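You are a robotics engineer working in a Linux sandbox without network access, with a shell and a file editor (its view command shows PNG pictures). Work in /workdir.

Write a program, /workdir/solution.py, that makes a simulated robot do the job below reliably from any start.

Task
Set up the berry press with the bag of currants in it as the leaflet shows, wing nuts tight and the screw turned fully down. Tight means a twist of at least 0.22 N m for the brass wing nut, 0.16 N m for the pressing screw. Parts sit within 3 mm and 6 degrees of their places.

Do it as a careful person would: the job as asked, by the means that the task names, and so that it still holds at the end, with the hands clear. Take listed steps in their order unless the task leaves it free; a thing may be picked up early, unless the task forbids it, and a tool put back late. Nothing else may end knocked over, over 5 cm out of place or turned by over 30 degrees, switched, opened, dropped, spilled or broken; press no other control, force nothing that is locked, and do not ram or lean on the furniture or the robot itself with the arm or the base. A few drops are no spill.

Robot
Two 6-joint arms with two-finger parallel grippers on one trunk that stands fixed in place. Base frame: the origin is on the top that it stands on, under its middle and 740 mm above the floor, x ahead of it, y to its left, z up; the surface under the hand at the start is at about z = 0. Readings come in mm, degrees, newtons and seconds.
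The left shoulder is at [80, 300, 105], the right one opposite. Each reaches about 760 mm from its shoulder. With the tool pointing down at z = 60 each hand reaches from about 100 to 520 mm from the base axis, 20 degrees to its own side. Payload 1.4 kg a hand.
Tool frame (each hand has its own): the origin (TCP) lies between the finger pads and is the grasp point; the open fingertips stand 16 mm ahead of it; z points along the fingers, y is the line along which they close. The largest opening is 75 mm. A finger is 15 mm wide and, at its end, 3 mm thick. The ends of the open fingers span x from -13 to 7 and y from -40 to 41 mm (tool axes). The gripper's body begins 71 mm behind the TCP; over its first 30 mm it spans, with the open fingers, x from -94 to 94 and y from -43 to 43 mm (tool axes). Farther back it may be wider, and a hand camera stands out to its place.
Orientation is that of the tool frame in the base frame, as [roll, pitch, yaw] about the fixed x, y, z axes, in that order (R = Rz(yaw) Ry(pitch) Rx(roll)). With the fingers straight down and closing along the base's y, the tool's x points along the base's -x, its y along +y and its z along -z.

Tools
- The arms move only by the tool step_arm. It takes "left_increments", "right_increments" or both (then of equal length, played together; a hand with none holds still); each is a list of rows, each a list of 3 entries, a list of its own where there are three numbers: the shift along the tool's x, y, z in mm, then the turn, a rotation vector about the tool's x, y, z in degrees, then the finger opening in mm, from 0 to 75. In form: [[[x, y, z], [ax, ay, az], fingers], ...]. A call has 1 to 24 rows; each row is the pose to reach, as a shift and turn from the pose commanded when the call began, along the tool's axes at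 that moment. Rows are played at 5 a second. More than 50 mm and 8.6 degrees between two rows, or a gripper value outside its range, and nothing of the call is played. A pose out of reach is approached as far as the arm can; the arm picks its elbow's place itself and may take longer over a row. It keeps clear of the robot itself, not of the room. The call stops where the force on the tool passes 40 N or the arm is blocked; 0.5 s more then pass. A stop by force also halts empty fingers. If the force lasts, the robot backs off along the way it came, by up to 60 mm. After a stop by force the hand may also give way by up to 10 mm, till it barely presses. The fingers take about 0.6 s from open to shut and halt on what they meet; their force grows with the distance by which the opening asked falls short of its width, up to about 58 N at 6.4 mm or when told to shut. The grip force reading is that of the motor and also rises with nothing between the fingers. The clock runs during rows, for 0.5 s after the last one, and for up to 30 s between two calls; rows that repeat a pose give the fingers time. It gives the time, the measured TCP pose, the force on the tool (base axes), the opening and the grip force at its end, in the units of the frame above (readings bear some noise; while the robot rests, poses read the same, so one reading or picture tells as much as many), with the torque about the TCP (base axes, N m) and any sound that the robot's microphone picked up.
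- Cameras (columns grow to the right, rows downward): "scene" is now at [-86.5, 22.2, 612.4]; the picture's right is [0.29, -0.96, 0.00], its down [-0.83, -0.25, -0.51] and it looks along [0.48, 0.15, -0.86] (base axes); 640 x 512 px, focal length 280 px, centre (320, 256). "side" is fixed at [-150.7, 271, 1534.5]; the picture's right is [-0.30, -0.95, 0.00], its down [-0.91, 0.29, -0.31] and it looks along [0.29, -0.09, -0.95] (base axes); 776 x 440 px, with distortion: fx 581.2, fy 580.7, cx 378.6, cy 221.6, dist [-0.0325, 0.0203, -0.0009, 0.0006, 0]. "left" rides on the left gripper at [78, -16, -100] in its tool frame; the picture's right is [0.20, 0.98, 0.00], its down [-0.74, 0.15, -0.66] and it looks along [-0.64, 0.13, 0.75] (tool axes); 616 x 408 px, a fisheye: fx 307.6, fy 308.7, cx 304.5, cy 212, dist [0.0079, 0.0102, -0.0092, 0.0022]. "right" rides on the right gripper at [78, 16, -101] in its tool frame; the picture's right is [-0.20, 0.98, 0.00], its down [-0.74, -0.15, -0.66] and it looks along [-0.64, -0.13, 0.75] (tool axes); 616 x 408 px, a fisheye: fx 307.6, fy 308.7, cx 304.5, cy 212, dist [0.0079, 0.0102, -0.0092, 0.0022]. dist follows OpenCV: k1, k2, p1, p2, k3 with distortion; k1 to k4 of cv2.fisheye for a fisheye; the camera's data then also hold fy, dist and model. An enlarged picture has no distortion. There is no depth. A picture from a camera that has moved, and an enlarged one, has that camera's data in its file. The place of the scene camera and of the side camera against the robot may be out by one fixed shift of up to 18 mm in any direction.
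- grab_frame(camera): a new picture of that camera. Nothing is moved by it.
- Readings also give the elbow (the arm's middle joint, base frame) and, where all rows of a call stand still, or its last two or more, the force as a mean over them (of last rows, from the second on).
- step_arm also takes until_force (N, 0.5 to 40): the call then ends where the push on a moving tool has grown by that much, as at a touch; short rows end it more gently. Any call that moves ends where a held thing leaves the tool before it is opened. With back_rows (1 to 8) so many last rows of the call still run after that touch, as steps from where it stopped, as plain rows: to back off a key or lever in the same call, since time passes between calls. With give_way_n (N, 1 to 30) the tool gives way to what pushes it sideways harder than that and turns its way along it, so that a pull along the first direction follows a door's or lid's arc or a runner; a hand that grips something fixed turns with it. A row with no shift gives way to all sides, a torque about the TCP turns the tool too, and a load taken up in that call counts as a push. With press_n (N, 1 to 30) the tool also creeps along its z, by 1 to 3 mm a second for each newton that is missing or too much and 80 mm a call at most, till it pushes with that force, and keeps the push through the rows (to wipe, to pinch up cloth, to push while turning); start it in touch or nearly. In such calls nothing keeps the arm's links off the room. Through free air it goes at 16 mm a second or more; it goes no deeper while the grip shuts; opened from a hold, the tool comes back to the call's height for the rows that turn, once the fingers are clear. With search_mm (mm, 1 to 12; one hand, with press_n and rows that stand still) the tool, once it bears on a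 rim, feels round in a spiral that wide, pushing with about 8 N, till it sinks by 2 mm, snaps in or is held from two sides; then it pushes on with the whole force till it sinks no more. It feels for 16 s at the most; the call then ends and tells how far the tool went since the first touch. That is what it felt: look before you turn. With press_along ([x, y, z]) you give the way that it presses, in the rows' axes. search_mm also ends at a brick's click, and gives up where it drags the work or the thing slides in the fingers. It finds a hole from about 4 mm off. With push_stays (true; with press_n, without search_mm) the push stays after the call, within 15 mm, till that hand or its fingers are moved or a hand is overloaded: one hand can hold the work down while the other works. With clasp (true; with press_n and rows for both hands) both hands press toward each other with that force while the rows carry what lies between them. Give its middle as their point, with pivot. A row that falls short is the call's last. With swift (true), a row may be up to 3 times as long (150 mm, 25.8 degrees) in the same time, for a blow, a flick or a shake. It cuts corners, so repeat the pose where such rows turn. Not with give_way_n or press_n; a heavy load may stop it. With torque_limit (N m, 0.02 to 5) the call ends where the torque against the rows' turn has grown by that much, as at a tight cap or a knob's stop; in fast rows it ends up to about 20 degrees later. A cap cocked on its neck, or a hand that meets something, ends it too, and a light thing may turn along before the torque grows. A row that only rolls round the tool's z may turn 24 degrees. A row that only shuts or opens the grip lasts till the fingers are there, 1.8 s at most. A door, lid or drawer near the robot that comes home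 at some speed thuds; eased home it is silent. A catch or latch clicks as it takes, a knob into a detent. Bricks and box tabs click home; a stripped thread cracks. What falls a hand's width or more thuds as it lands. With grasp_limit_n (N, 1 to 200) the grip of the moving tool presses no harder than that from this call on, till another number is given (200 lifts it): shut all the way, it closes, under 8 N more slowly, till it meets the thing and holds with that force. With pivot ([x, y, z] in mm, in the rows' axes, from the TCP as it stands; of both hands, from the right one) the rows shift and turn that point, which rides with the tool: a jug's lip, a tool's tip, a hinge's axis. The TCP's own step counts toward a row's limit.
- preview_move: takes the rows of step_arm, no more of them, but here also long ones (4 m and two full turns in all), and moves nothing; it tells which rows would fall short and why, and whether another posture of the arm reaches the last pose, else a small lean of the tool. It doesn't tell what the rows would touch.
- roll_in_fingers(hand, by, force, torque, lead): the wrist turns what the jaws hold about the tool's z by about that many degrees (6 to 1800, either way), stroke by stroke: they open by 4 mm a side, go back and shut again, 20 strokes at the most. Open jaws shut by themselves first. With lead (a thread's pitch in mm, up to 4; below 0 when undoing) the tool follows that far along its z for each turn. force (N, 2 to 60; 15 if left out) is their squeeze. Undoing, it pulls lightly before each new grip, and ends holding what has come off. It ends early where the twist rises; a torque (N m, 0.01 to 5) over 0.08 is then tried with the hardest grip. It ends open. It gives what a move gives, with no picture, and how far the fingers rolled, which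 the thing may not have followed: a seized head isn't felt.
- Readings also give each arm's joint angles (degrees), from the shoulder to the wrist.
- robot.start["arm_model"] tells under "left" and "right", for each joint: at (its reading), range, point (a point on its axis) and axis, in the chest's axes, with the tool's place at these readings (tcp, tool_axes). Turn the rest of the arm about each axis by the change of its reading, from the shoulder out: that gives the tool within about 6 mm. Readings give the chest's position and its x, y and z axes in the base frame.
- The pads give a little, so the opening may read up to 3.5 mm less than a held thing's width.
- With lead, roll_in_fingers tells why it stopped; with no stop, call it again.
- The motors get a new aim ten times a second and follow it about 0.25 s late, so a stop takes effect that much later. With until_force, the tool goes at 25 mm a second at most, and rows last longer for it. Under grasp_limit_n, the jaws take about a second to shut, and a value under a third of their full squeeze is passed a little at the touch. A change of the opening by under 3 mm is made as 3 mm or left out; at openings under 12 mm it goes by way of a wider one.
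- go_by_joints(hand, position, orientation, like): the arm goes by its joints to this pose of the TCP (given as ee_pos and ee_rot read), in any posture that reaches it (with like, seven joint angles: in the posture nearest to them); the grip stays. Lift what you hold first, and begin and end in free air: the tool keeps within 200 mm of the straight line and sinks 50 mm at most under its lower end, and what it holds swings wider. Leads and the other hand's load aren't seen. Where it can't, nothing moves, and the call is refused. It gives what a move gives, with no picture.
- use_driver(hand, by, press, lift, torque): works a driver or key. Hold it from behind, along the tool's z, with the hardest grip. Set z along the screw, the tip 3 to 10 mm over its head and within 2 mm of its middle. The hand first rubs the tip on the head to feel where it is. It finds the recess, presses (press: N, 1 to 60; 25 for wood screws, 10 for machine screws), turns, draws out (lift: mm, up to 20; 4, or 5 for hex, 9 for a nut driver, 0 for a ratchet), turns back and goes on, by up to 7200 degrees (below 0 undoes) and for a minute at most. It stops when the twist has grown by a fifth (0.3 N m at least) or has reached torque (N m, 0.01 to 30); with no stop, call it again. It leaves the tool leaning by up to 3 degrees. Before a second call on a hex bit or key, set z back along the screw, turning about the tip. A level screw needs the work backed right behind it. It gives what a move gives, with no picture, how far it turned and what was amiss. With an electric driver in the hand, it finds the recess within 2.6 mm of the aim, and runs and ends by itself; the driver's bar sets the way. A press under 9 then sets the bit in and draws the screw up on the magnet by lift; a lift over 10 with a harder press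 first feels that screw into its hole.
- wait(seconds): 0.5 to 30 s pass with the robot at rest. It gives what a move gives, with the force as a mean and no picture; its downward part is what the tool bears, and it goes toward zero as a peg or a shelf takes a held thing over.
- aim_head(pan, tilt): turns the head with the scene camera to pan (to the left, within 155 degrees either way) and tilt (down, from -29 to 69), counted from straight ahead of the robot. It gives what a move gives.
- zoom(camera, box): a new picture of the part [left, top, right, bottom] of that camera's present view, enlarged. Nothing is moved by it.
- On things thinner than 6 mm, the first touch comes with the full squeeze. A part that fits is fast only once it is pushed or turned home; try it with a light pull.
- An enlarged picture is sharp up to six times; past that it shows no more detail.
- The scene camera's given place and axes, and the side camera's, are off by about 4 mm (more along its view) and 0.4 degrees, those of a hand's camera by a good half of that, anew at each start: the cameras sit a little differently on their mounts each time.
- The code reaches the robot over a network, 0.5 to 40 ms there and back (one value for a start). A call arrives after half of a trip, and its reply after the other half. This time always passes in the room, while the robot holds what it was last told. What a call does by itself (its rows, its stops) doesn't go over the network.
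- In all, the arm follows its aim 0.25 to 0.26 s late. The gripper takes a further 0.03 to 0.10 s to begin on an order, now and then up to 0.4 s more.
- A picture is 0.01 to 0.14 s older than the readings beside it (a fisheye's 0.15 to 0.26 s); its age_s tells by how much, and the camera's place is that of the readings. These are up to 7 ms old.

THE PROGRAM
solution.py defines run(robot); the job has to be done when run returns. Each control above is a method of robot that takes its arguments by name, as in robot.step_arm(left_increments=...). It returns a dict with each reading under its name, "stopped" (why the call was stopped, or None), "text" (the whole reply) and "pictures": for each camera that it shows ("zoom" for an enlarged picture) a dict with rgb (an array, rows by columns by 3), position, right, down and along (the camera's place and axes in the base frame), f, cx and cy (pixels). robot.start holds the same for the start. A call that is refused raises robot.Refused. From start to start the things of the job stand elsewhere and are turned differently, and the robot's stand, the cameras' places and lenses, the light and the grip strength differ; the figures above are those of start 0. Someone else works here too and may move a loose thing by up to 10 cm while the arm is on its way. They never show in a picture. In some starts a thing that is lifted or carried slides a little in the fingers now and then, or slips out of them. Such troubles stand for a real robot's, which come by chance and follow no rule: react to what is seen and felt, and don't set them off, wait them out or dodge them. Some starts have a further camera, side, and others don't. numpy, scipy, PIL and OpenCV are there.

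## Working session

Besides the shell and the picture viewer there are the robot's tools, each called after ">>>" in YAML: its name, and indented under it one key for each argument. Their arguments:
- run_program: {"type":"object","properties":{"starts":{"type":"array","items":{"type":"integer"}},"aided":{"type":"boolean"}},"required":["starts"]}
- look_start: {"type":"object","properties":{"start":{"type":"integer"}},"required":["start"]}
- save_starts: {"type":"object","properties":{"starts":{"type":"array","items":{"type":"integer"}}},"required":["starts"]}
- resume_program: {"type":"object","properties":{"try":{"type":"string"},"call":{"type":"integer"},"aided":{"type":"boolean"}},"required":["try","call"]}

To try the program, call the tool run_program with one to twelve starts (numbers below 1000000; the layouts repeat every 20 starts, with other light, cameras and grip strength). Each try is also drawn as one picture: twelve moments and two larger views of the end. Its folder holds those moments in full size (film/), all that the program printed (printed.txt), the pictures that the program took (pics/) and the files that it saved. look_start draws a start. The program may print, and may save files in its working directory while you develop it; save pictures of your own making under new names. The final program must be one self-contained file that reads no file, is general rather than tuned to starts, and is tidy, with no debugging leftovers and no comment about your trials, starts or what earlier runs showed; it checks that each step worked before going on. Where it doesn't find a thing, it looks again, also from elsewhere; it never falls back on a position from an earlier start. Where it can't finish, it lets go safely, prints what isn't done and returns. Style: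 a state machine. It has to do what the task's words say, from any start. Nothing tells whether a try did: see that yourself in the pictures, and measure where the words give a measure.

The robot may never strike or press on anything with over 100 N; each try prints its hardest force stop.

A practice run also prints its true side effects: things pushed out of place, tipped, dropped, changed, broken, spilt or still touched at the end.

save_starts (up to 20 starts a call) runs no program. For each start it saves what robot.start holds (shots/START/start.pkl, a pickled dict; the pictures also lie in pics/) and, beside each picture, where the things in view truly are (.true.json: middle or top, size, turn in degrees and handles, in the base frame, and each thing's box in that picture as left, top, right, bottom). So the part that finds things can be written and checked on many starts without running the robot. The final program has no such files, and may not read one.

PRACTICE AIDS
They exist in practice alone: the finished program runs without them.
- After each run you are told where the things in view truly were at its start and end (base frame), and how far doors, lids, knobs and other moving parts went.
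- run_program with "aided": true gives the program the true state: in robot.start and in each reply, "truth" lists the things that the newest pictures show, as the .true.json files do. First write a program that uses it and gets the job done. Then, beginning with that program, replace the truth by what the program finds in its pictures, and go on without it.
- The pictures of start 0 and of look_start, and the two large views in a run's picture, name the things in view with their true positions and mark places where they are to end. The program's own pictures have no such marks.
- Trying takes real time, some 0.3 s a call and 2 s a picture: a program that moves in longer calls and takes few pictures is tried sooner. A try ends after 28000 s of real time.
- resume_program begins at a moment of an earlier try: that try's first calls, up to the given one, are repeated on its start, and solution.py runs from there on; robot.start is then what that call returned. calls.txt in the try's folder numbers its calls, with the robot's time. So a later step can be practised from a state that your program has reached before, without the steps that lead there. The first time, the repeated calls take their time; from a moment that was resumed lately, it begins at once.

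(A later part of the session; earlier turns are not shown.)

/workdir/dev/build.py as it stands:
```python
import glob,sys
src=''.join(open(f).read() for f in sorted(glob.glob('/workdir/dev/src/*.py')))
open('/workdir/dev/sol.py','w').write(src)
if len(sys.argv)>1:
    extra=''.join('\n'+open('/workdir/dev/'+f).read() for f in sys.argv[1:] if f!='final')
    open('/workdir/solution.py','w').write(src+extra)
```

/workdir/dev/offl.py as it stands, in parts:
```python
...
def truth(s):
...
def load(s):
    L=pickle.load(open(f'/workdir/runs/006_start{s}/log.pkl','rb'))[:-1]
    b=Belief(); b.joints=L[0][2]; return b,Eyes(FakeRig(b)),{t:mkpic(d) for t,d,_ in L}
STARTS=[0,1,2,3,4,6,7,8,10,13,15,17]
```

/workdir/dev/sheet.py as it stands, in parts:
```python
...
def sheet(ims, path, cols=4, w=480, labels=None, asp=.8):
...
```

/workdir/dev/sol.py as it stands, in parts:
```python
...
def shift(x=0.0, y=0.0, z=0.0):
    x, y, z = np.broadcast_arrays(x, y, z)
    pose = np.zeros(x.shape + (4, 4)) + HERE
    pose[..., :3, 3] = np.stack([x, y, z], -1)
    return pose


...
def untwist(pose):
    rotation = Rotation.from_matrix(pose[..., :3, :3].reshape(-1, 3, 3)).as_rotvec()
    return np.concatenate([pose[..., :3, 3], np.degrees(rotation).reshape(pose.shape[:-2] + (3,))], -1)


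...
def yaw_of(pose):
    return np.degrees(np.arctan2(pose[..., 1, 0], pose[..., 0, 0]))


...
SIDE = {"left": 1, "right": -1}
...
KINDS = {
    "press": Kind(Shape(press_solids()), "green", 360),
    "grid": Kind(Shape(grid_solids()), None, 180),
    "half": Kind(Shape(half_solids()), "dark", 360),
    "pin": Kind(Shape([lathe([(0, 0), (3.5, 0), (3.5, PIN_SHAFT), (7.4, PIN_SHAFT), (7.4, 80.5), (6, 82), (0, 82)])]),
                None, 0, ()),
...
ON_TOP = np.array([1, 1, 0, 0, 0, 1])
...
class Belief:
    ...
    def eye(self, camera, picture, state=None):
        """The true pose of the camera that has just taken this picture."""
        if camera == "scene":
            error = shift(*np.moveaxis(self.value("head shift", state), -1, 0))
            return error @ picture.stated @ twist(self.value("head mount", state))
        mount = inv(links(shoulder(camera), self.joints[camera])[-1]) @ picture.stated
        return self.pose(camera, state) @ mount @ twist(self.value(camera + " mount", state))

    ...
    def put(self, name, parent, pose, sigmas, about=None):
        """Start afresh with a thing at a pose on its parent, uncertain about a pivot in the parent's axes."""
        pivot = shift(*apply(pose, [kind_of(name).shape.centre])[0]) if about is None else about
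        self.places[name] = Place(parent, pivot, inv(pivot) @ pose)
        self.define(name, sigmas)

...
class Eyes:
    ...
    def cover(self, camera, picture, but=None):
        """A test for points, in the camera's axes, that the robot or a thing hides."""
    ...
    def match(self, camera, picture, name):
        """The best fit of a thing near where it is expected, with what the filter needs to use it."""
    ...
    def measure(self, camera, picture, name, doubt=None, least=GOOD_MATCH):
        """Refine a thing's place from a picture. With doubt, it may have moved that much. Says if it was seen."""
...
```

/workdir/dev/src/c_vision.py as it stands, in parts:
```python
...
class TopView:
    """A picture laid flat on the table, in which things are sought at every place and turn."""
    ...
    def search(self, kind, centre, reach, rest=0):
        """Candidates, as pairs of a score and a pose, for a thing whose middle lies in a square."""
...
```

```bash
cd /workdir/dev; cat offl.py x_collect.py t5.py t6.py t2.py t4.py sheet.py; ls ../runs; ls ..; ls ../shots | head -30
```

```text
from sol import *
import sol,pickle,time,json,glob
from sheet import sheet
np.set_printoptions(precision=2,suppress=True,linewidth=170)
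def truth(s):
    th={}
    for f in glob.glob(f'/workdir/shots/{s%20}/pics/*.true.json'):
        for t in json.load(open(f))['things']: th[(t['name'],tuple(t['centre']))]=t
    out={}
    for t in th.values():
        n=t['name']; k=[k for k in('holder','grid','half','pin','bag','disc','yoke','nut','screw','leaflet','basin') if k in n][0]
        c=t['centre']; T=shift(c[0],c[1])@turn(Z,t['yaw'])
        if k in('grid','yoke'): T=T@turn(Z,90)
        if k=='half': T=T@turn(Z,180)@shift(-26.5)
        if k=='pin': T=T@shift(z=6)
        if k=='screw': T=T@KINDS['screw'].rests[0]@shift(z=-43) if t['tilt']>45 else T@shift(z=6)
        if k=='screw' and t['tilt']>45: T[2,3]=6.6
        if k=='leaflet': T=T@turn(Z,90)@shift(-96)
        if k in('half','pin','nut'): k+=' 2' if k+' 1' in out else ' 1'
        out[k]=T
    return out
class FakeRig:
    def __init__(s,b): s.belief=b; s.gap={h:75 for h in SIDE}
def mkpic(d):
    p=Picture.__new__(Picture); p.__dict__.update(d); return p
def draw(eyes,cam,pic,names=None,scale=1):
    b=eyes.belief; im=cv2.resize(pic.rgb,None,fx=scale,fy=scale,interpolation=cv2.INTER_CUBIC).copy()
    for n in names or b.places:
        T=inv(b.eye(cam,pic))@b.pose(n); f=Fit(pic,kind_of(n).shape,T,np.zeros((6,6)),eyes.cover(cam,pic,n))
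        for u,v in ((f.trace(T)[1]+.5)*scale-.5).round().astype(int): im[v,u]=(0,255,255)
    return im
def load(s):
    L=pickle.load(open(f'/workdir/runs/006_start{s}/log.pkl','rb'))[:-1]
    b=Belief(); b.joints=L[0][2]; return b,Eyes(FakeRig(b)),{t:mkpic(d) for t,d,_ in L}
STARTS=[0,1,2,3,4,6,7,8,10,13,15,17]
import pickle,time
def run(robot):
    t0=time.time(); b=Belief(); rig=Rig(robot,b); log=[]
    for h in SIDE:
        w=[b.joints[h]-(0,30,0,0,0,0)]
        park=np.array([120*SIDE[h],0,70,60,0,0.])
        print(rig.travel(h,w+[park]),rig.reply['time'],rig.read[h][:3,3])
    def keep(tag,p):
        d={k:v for k,v in p.__dict__.items()}; log.append((tag,d,dict(b.joints)))
    rig.view=rig.picture('scene'); keep('full',rig.view)
    for y in (-600,-300,0,300,600):
        for x in (190,490): keep(('tile',x,y),rig.close_up((x,y,20),230)); print(x,y,rig.reply['time'],rig.reply['head pan, tilt'],rig.view.stated[:3,3])
        if abs(y)==300: keep(('foot',y),rig.close_up((60,y,0),130))
    keep('far',rig.close_up((680,0,60),420))
    log.append(('truth',rig.reply.get('truth'),robot.start.get('truth')))
    pickle.dump(log,open('log.pkl','wb')); print(time.time()-t0)
from offl import *
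import sys
PR={0:(350,150),1:(300,-100),2:(350,250),3:(350,50),4:(350,200),5:(350,-50),6:(350,150),7:(350,-250),8:(350,250),9:(350,50),10:(350,-50),11:(300,0),12:(350,50),13:(350,-50),14:(350,50),15:(350,-150),16:(350,-50),17:(350,200),18:(350,200),19:(350,-50)}
STEPS=[('grid','grid'),('left half','half 1'),('right half','half 2'),('front pin','pin 1'),('back pin','pin 2'),('bag','bag'),('disc','disc'),('yoke','yoke'),('left nut','nut 1'),('right nut','nut 2'),('screw','screw')]
for s in map(int,sys.argv[1:]):
    b=Belief(); b.joints={h:park_joints(h) for h in SIDE}; t0=time.time()
    for n,T in truth(s).items(): b.put(n,'table',T,np.zeros(6))
    b.put('press','table',shift(*PR[s]),np.zeros(6)); out=[]
    for step,n in STEPS:
        if n not in b.places: out.append(n+' ?'); continue
        tr=b.pose('press')@tracks_to(step); k=n.split()[0]; txt=''
        for it in range(3):
            rests=[] if k=='pin' else (b.pose('holder')@SCREW_HOLE@shift(z=6)@turn(Z,np.arange(0,180,20)) if k=='screw' else free_spots(b,n))
            m=plan_move(b,n,tr,LIFTS[k],rests)
            if m is None: txt+='NONE'; break
            txt+=f"{m.hand[0]}{m.grasp.lean}"+(f"w{m.grasp.width:.0f}" if k in('grid','screw') else '')+f"({m.cost:.1f})"
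            if m.final: break
            b.put(n,'table',m.track[-1],np.zeros(6)); txt+='>'
        b.put(n,'table',tr[0,-1],np.zeros(6)); out.append(k[:2]+':'+txt)
    print(s,' '.join(out),round(time.time()-t0),flush=True)
from offl import *
def why(room,joints,gap):
    b=room.belief; c,r=balls_at(room.hand,gap,b.frames(room.hand,joints)); rr=r+np.minimum(.25*r,6); d=room.tree.query(c)[0]-rr; k=d.argmin()
    return round(d[k],1),apply(inv(b.frames(room.hand,joints)[-1]),c[k:k+1])[0].round(),(room.tree.data[room.tree.query(c[k])[1]]-b.pose('press')[:3,3]).round()
if __name__=='__main__':
    b=Belief(); b.joints={h:park_joints(h) for h in SIDE}
    for n,T in truth(3).items(): b.put(n,'table',T,np.zeros(6))
    b.put('press','table',shift(350,50),np.zeros(6))
    for st,n in (('grid','grid'),('left half','half 1'),('right half','half 2'),('front pin','pin 1')): b.put(n,'table',(b.pose('press')@tracks_to(st))[0,-1],np.zeros(6))
    tr=b.pose('press')@tracks_to('back pin'); room=Room(b,'right',['pin 2'])
    for g in grasps_of('pin')[6:]:
        q=b.joints_for('right',tr@g.tool)
        for i in np.flatnonzero(joint_room(q).min(1)>3): print(g.lean,i*15,joint_room(q[i]).min().round(),why(room,q[i,-1],g.width),why(room,q[i,-1],g.opening))
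from offl import *
PY={0:150,1:-150,2:250,3:50,4:150,6:200,7:-250,8:250,10:-50,13:-50,15:-150,17:200}
ims=[]; col={}
for s in STARTS:
    b,e,P=load(s); t0=time.time(); qs=[]
    for h in SIDE:
        b.put('foot '+h,'table',shift(60,300*SIDE[h]),np.zeros(6)); p=P[('foot',300*SIDE[h])]
        qs.append(e.match('scene',p,'foot '+h)[0].quality); e.measure('scene',p,'foot '+h)
    tr=truth(s)
    for n,T in tr.items(): b.put(n,'table',T,np.array([.6,.6,0,0,0,1.]) if n not in('leaflet','basin') else ON_TOP*4)
    b.put('press','table',shift(350,PY[s]),ON_TOP*[10,10,0,0,0,1])
    out=[]
    for n in ['press']+list(tr):
        c=apply(b.pose(n),[kind_of(n).shape.centre])[0]
        k=min((t for t in P if t[0]=='tile'),key=lambda t:np.hypot(t[1]-c[0],t[2]-c[1])); p=P[k] if n not in('leaflet',) else P['far']
        m=e.match('scene',p,n)[0]; out.append(f"{n[:4]} {m.quality if m else 0:.2f}"); e.measure('scene',p,n)
        T=inv(b.eye('scene',p))@b.pose(n); pts=apply(T,kind_of(n).shape.cloud(4)); pts=pts[~hidden(pts,[(kind_of(n).shape,T)])]; pts=pts[~e.cover('scene',p,n)(pts)]; uv=p.project(pts); uv=uv[p.shows(uv)].round().astype(int)
        col.setdefault(n.split()[0],[]).append((p.rgb[uv[:,1],uv[:,0]],np.median(P[('tile',190,0)].rgb.reshape(-1,3),0)))
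        if s in(0,13) and n in('press','leaflet','basin'): ims.append(draw(e,'scene',p))
    print(s,np.array(qs),b.value('head shift'),untwist(b.pose('press'))[[0,1,5]],' '.join(sorted(out)),round(time.time()-t0,1))
pickle.dump(col,open('col.pkl','wb'))
sheet(ims,'../m.png',3,640)
from offl import *
for s in [int(a) for a in sys.argv[1:]] if (sys:=__import__('sys')).argv[1:] else STARTS:
    b,e,P=load(s); t0=time.time()
    for h in SIDE:
        b.put('foot '+h,'table',shift(60,300*SIDE[h]),np.zeros(6)); e.measure('scene',P[('foot',300*SIDE[h])],'foot '+h)
    tr=truth(s); tiles=[t for t in P if t[0]=='tile']
    V={t:TopView(P[t],b.eye('scene',P[t]),e.cover('scene',P[t]),t[1:],330) for t in tiles}; t1=time.time(); out=[]
    for k in ('press','holder','grid','half','bag','disc','yoke','screw','nut'):
        K=KINDS[k]; t2=time.time(); C=sorted((c for t in tiles for c in V[t].search(K,t[1:],150)),key=lambda c:-c[0])
        mid=lambda T:apply(T,[K.shape.centre])[0]
        if k=='press': out.append(f'press {C[0][0]:.2f} {untwist(C[0][1])[[0,1,5]].round()}'); continue
        G=[T for n,T in tr.items() if n.split()[0]==k]
        good=[max([c[0] for c in C if norm(mid(c[1])-mid(T))<9 and (K.period==0 or abs(wrap(yaw_of(c[1])-yaw_of(T),K.period))<15)],default=0) for T in G]
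        bad=max([c[0] for c in C if all(norm(mid(c[1])-mid(T))>25 for T in G)],default=0)
        out.append(f"{k} {'/'.join(f'{g*100:.0f}' for g in good)}:{bad*100:.0f}")
    print(s,' '.join(out),round(t1-t0,1),round(time.time()-t1,1),flush=True)
import numpy as np, cv2
def sheet(ims, path, cols=4, w=480, labels=None, asp=.8):
    tiles=[]
    h=int(w*asp)
    for k,im in enumerate(ims):
        s=min(w/im.shape[1],h/im.shape[0]); t=cv2.resize(im,None,fx=s,fy=s,interpolation=cv2.INTER_AREA)
        T=np.zeros((h,w,3),np.uint8); T[:t.shape[0],:t.shape[1]]=t[:h,:w]
        if labels is not None: cv2.putText(T,str(labels[k]),(4,16),0,.55,(0,0,0),3); cv2.putText(T,str(labels[k]),(4,16),0,.55,(255,255,0),1)
        tiles.append(T)
    while len(tiles)%cols: tiles.append(np.zeros_like(tiles[0]))
    W=np.vstack([np.hstack(tiles[i:i+cols]) for i in range(0,len(tiles),cols)])
    cv2.imwrite(path,W[:,:,::-1])
002_start0
003_start0
004_start0
005_start0
005_start12
005_start3
005_start5
006_start0
006_start1
006_start10
006_start13
006_start15
006_start17
006_start2
006_start3
006_start4
006_start6
006_start7
006_start8
dev
m.png
m0.png
m1.png
pics
runs
shots
solution.py
start0
0
1
10
11
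12
13
14
15
16
17
18
19
2
3
4
5
6
7
8
9
```

View /workdir/start0/pics/000_scene.png

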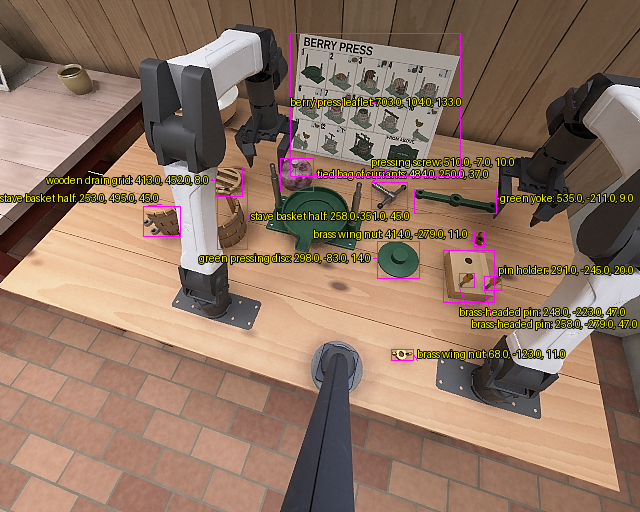

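View /workdir/start0/pics/000_side.png

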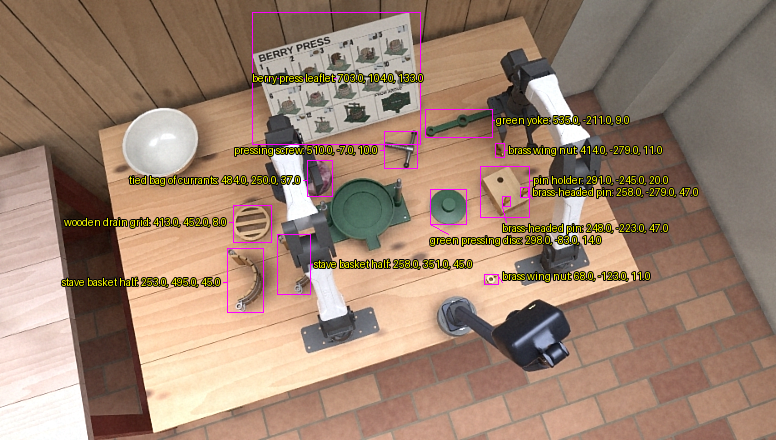

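```bash
cd /workdir; ls pics | head -30; ls runs/002_start0/pics runs/003_start0/pics | head -60; cat runs/006_start0/calls.txt | head; python3 - <<'E'
import json,glob
for f in glob.glob('/workdir/shots/0/pics/*side*.true.json'):
    print(json.dumps(json.load(open(f)))[:2500])
E
```

```text
runs/002_start0/pics:
000_left.json
000_left.png
000_right.json
000_right.png
000_scene.json
000_scene.png
000_side.json
000_side.png
001_zoom.json
001_zoom.png
002_zoom.json
002_zoom.png
003_zoom.json
003_zoom.png
004_zoom.json
004_zoom.png
005_zoom.json
005_zoom.png
006_zoom.json
006_zoom.png
007_zoom.json
007_zoom.png
008_zoom.json
008_zoom.png
009_zoom.json
009_zoom.png
010_zoom.json
010_zoom.png
011_zoom.json
011_zoom.png

runs/003_start0/pics:
000_left.json
000_left.png
000_right.json
000_right.png
000_scene.json
000_scene.png
000_side.json
000_side.png
034_zoom.json
034_zoom.png
035_zoom.json
035_zoom.png
038_zoom.json
038_zoom.png
039_zoom.json
039_zoom.png
041_zoom.json
041_zoom.png
042_zoom.json
042_zoom.png
044_zoom.json
044_zoom.png
045_zoom.json
045_zoom.png
048_zoom.json
048_zoom.png
049_zoom.json
1 4.8 s step_arm
2 9.6 s step_arm
3 9.7 s grab_frame
4 11.7 s aim_head
5 11.7 s grab_frame
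6 11.7 s zoom
7 11.8 s zoom
8 11.8 s zoom
9 11.8 s zoom
10 11.9 s zoom
{"time_s": 0.0, "things": [{"name": "wooden drain grid", "centre": [413.0, 452.0, 8.0], "size": [103.0, 100.0, 16.0], "yaw": -98.0, "tilt": 0, "foot_top_z": [0.0, 16.0], "box": [233, 205, 271, 242]}, {"name": "stave basket half", "centre": [258.0, 351.0, 45.0], "size": [68.0, 158.0, 90.0], "yaw": 93.0, "tilt": 0, "foot_top_z": [0.0, 90.0], "box": [277, 234, 310, 294]}, {"name": "stave basket half", "centre": [253.0, 495.0, 45.0], "size": [68.0, 158.0, 90.0], "yaw": 85.0, "tilt": 0, "foot_top_z": [0.0, 90.0], "box": [227, 248, 263, 312]}, {"name": "brass-headed pin", "centre": [248.0, -223.0, 47.0], "size": [15.0, 15.0, 82.0], "yaw": -80.0, "tilt": 0, "foot_top_z": [6.0, 88.0], "box": [502, 196, 510, 206]}, {"name": "brass-headed pin", "centre": [258.0, -279.0, 47.0], "size": [15.0, 15.0, 82.0], "yaw": -80.0, "tilt": 0, "foot_top_z": [6.0, 88.0], "box": [520, 187, 528, 197]}, {"name": "tied bag of currants", "centre": [484.0, 250.0, 37.0], "size": [96.0, 94.0, 73.0], "yaw": 4.0, "tilt": 0, "foot_top_z": [0.0, 73.0], "box": [307, 160, 332, 196]}, {"name": "green pressing disc", "centre": [298.0, -83.0, 14.0], "size": [103.0, 103.0, 28.0], "yaw": 94.0, "tilt": 0, "foot_top_z": [0.0, 28.0], "box": [430, 189, 466, 224]}, {"name": "green yoke", "centre": [535.0, -211.0, 9.0], "size": [228.0, 34.0, 18.0], "yaw": -88.0, "tilt": 0, "foot_top_z": [0.0, 18.0], "box": [425, 109, 492, 137]}, {"name": "brass wing nut", "centre": [68.0, -123.0, 11.0], "size": [44.0, 21.0, 22.0], "yaw": 105.0, "tilt": 0, "foot_top_z": [0.0, 22.0], "box": [484, 274, 498, 284]}, {"name": "brass wing nut", "centre": [414.0, -279.0, 11.0], "size": [44.0, 21.0, 22.0], "yaw": 6.0, "tilt": 0, "foot_top_z": [0.0, 22.0], "box": [495, 143, 504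, 157]}, {"name": "pressing screw", "centre": [510.0, -7.0, 10.0], "size": [121.0, 23.0, 86.0], "yaw": -31.0, "tilt": 86, "foot_top_z": [-5.0, 25.0], "box": [384, 131, 417, 168]}, {"name": "pin holder", "centre": [291.0, -245.0, 20.0], "size": [84.0, 110.0, 40.0], "yaw": -80.0, "tilt": 0, "foot_top_z": [0.0, 40.0], "box": [480, 166, 529, 217]}, {"name": "berry press leaflet", "centre": [703.0, 104.0, 133.0], "size": [420.0, 193.0, 265.0], "yaw": -90.0, "tilt": 0, "foot_top_z": [0.0, 265.0], "box": [252, 12, 420, 144]}]}
```

```bash
cd /workdir/dev; export OMP_NUM_THREADS=1; python3 - <<'E'
import cv2,glob
from sheet import sheet
fs=sorted(glob.glob('../runs/002_start0/pics/*zoom.png'))
sheet([cv2.imread(f)[:,:,::-1] for f in fs],'../m.png',4,480,labels=[f[-12:] for f in fs])
E
```

```text
(no output)
```

View /workdir/m.png

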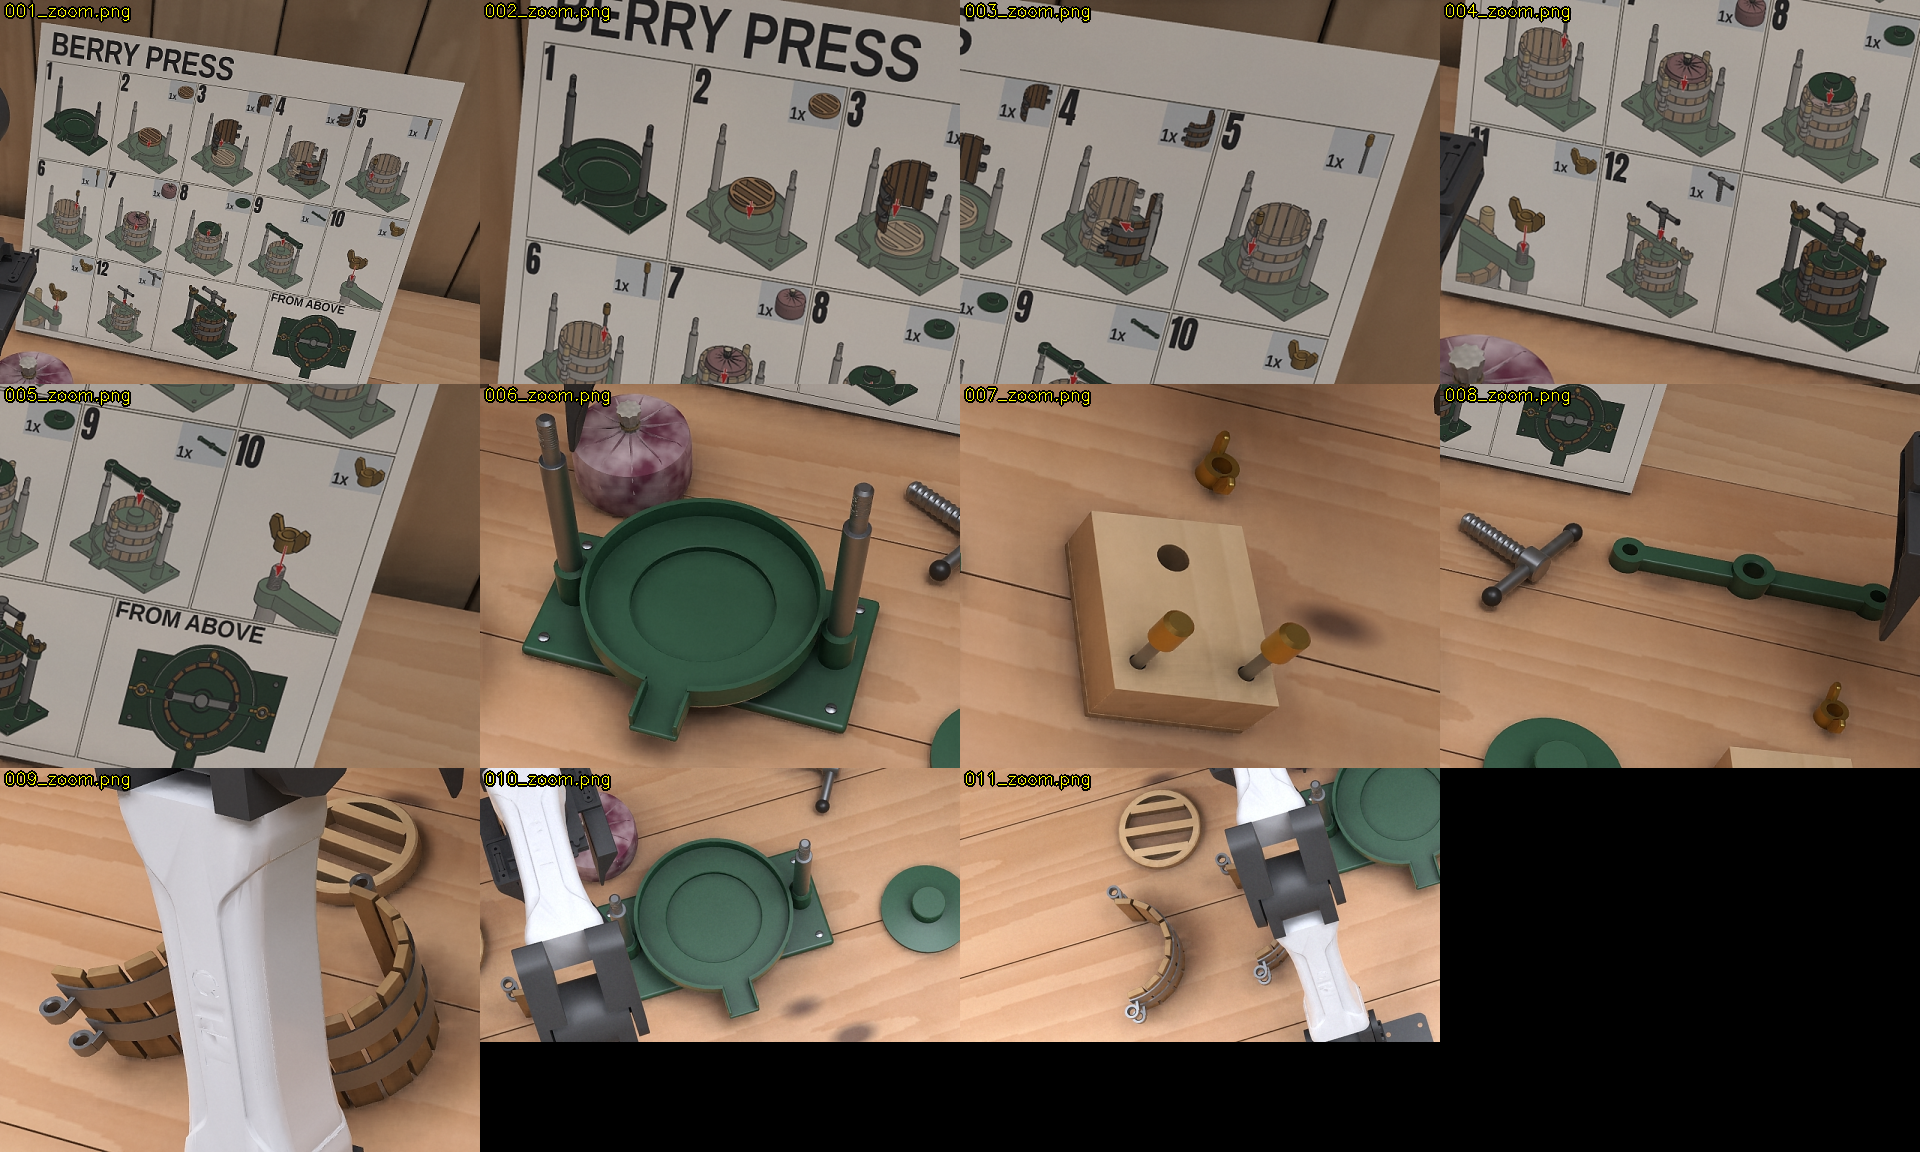

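```bash
cd /workdir/dev; export OMP_NUM_THREADS=1; python3 build.py; python3 - <<'E'
from offl import *
PR={0:(350,150),1:(300,-100),2:(350,250),3:(350,50),4:(350,200),5:(350,-50),6:(350,150),7:(350,-250),8:(350,250),9:(350,50),10:(350,-50),11:(300,0),12:(350,50),13:(350,-50),14:(350,50),15:(350,-150),16:(350,-50),17:(350,200),18:(350,200),19:(350,-50)}
for s in range(20):
    t=truth(s); f=lambda n:' '.join(f'{v:.0f}' for v in (*t[n][:2,3],yaw_of(t[n]))) if n in t else '-'
    print(s,PR[s],'| leaf',f('leaflet'),'| basin',f('basin'),'| hold',f('holder'),'| screw',f('screw'),'| nuts',f('nut 1'),',',f('nut 2'), len(t))
E
```

```text
0 (350, 150) | leaf 607 104 0 | basin - | hold 291 -245 -80 | screw 532 30 -31 | nuts 68 -123 105 , 414 -279 6 13
1 (300, -100) | leaf 531 -190 -2 | basin 640 380 -90 | hold 270 -505 -54 | screw 206 -278 177 | nuts 184 -67 -86 , 144 -160 -130 14
2 (350, 250) | leaf 620 249 0 | basin - | hold 275 -111 -97 | screw 232 -212 8 | nuts 558 195 147 , 554 -49 -153 13
3 (350, 50) | leaf 598 41 4 | basin 690 530 -90 | hold 234 -354 -81 | screw 300 -337 11 | nuts 530 -205 -25 , 207 119 -75 14
4 (350, 200) | leaf 603 200 0 | basin - | hold 396 -197 -111 | screw 279 -92 -175 | nuts 474 124 55 , 504 198 -128 13
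5 (350, -50) | leaf 611 -35 1 | basin 690 430 -90 | hold 249 -426 -94 | screw 391 -244 -28 | nuts 486 -102 -30 , 303 -555 -66 14
6 (350, 150) | leaf - | basin - | hold 214 -160 -102 | screw 373 -232 94 | nuts 343 -11 35 , 277 -42 43 12
7 (350, -250) | leaf - | basin 690 230 -90 | hold 305 -644 -99 | screw 138 -622 -101 | nuts 378 -465 -103 , 550 -373 -142 13
8 (350, 250) | leaf 603 250 0 | basin - | hold 309 -167 -118 | screw 588 36 -68 | nuts 154 -79 145 , 441 85 136 13
9 (350, 50) | leaf 616 80 0 | basin 690 530 -90 | hold 244 -352 -80 | screw 277 -211 -114 | nuts 541 -163 -135 , 500 141 -26 14
10 (350, -50) | leaf 595 -14 2 | basin 690 430 -90 | hold 273 -391 -107 | screw 300 -399 -107 | nuts 323 -516 -129 , 259 -274 -137 14
11 (300, 0) | leaf 541 -47 4 | basin 640 480 -90 | hold 280 -375 -97 | screw 158 -91 -92 | nuts 139 -426 -7 , 289 -468 -131 14
12 (350, 50) | leaf 621 83 0 | basin 690 530 -90 | hold 259 -359 -89 | screw 470 -353 -34 | nuts 498 128 -34 , 470 -82 -47 14
13 (350, -50) | leaf 605 -9 -3 | basin 690 430 -90 | hold 205 -400 -56 | screw 417 -568 -158 | nuts 253 -187 -157 , 448 -268 117 14
14 (350, 50) | leaf 596 -16 0 | basin 690 530 -90 | hold 312 -336 -89 | screw 147 -113 176 | nuts 141 -144 -168 , 523 -53 -64 14
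15 (350, -150) | leaf 603 -179 2 | basin 690 330 -90 | hold 200 -531 -63 | screw 483 -437 9 | nuts 545 -388 -114 , 502 -68 50 14
16 (350, -50) | leaf 608 -36 -2 | basin 690 430 -90 | hold 297 -408 -108 | screw 266 -298 174 | nuts 520 -267 73 , 165 -361 -90 14
17 (350, 200) | leaf - | basin - | hold 320 -149 -88 | screw 377 -202 106 | nuts 324 -18 102 , 335 -314 -104 12
18 (350, 200) | leaf 610 216 3 | basin - | hold 315 -216 -74 | screw 456 -57 104 | nuts 89 -49 -72 , 474 275 -149 13
19 (350, -50) | leaf 608 -66 0 | basin 690 430 -90 | hold 340 -370 -103 | screw 536 -124 -36 | nuts 555 -18 43 , 223 -253 -149 14
```

```bash
cd /workdir/dev; export OMP_NUM_THREADS=1; cat > t7.py <<'E'
from offl import *
for s in STARTS:
    b,e,P=load(s); t0=time.time()
    for h in SIDE:
        b.put('foot '+h,'table',shift(60,300*SIDE[h]),np.zeros(6)); e.measure('scene',P[('foot',300*SIDE[h])],'foot '+h)
    tr=truth(s); p=P['far']
    V=TopView(p,b.eye('scene',p),e.cover('scene',p),(900,0),800); t1=time.time(); out=[]
    for k in ('leaflet','basin'):
        K=KINDS[k]; C=sorted(V.search(K,(680,0),180)+V.search(K,(680,360),180)+V.search(K,(680,-360),180),key=lambda c:-c[0])
        for sc,T in C[:3]:
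            b.put(k,'table',T,ON_TOP*[8,8,0,0,0,3]); m=e.match('scene',p,k)[0]
            out.append(f'{k[:2]} {sc:.2f} {m.quality if m else 0:.2f} {untwist(T)[[0,1,5]].round()}')
        del b.places[k]
    print(s,' '.join(out),round(t1-t0,1),round(time.time()-t1,1),flush=True)
E
python3 t7.py; python3 - <<'E'
from offl import *
sheet([load(s)[2]['far'].rgb for s in (0,1,6,7,13,17)],'../m.png',3,500)
E
```

```text
0 le 0.75 0.96 [612. 104.   0.] le 0.47 0.68 [612.  44.   0.] le 0.46 0.96 [612.  76.   0.] ba 0.29 0.49 [712.  44.   0.] ba 0.29 0.43 [676. 124.   0.] ba 0.28 0.46 [756.  88.   0.] 0.7 0.7
1 le 0.72 0.97 [ 541. -187.   -4.] le 0.50 0.97 [ 549. -191.   -4.] le 0.50 0.83 [ 533. -279.   -4.] ba 0.63 0.73 [644. 380.   0.] ba 0.31 0.42 [688. -84.   0.] ba 0.30 0.43 [ 684. -244.    0.] 0.5 0.7
2 le 0.70 0.93 [628. 248.   0.] le 0.44 0.78 [632. 340.   0.] le 0.42 0.69 [632. 308.   0.] ba 0.27 0.42 [688. 252.   0.] ba 0.25 0.35 [680. 152.   0.] ba 0.24 0.42 [724. 180.   0.] 0.6 0.7
3 le 0.70 0.97 [605.  43.   4.] le 0.45 0.97 [605.  55.   4.] le 0.43 0.97 [605.  15.   4.] ba 0.40 0.68 [692. 532.   0.] ba 0.30 0.44 [708. -16.   0.] ba 0.26 0.37 [728. 176.   0.] 0.5 0.7
4 le 0.69 0.80 [616. 200.   0.] le 0.44 0.42 [832. 510. -67.] le 0.42 0.76 [616. 288.   0.] ba 0.28 0.44 [676. 200.   0.] ba 0.25 0.39 [760. 300.   0.] ba 0.25 0.34 [712.  92.   0.] 0.7 0.6
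6 le 0.70 0.96 [612.  68.   0.] le 0.52 0.96 [612.  60.   0.] le 0.46 0.96 [612.  96.   0.] ba 0.29 0.45 [712.   4.   0.] ba 0.25 0.41 [756.  44.   0.] ba 0.25 0.38 [736. 200.   0.] 0.5 0.7
7 le 0.74 0.96 [ 620. -272.    0.] le 0.51 0.84 [ 620. -360.    0.] le 0.50 0.96 [ 620. -300.    0.] ba 0.66 0.73 [692. 228.   0.] ba 0.29 0.36 [ 676. -360.    0.] ba 0.28 0.42 [ 760. -168.    0.] 0.6 0.7
8 le 0.71 0.93 [612. 252.   0.] le 0.44 0.79 [612. 340.   0.] le 0.43 0.93 [612. 284.   0.] ba 0.29 0.45 [672. 252.   0.] ba 0.28 0.46 [708. 180.   0.] ba 0.27 0.50 [712. 200.   0.] 0.4 0.6
10 le 0.66 0.95 [600. -12.   0.] le 0.42 0.95 [600. -40.   0.] le 0.41 0.62 [ 883.  -14. -178.] ba 0.56 0.72 [688. 432.   0.] ba 0.40 0.71 [692. 420.   0.] ba 0.31 0.49 [700. -80.   0.] 0.6 0.7
13 le 0.68 0.97 [613.  -7.  -4.] le 0.43 0.65 [605. -99.  -4.] le 0.41 0.97 [609. -35.  -4.] ba 0.58 0.71 [688. 432.   0.] ba 0.43 0.72 [692. 420.   0.] ba 0.28 0.40 [708. -80.   0.] 0.4 0.7
15 le 0.67 0.95 [ 617. -185.    4.] le 0.67 0.95 [ 617. -185.    4.] le 0.48 0.74 [ 903. -166. -178.] ba 0.62 0.70 [692. 328.   0.] ba 0.32 0.42 [ 764. -224.    0.] ba 0.29 0.47 [ 756. -148.    0.] 0.6 0.7
17 le 0.74 0.93 [616. 204.   0.] le 0.44 0.94 [616. 180.   0.] le 0.43 0.94 [616. 240.   0.] ba 0.28 0.40 [756. 300.   0.] ba 0.28 0.43 [676. 208.   0.] ba 0.27 0.45 [712. 132.   0.] 0.4 0.6
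```

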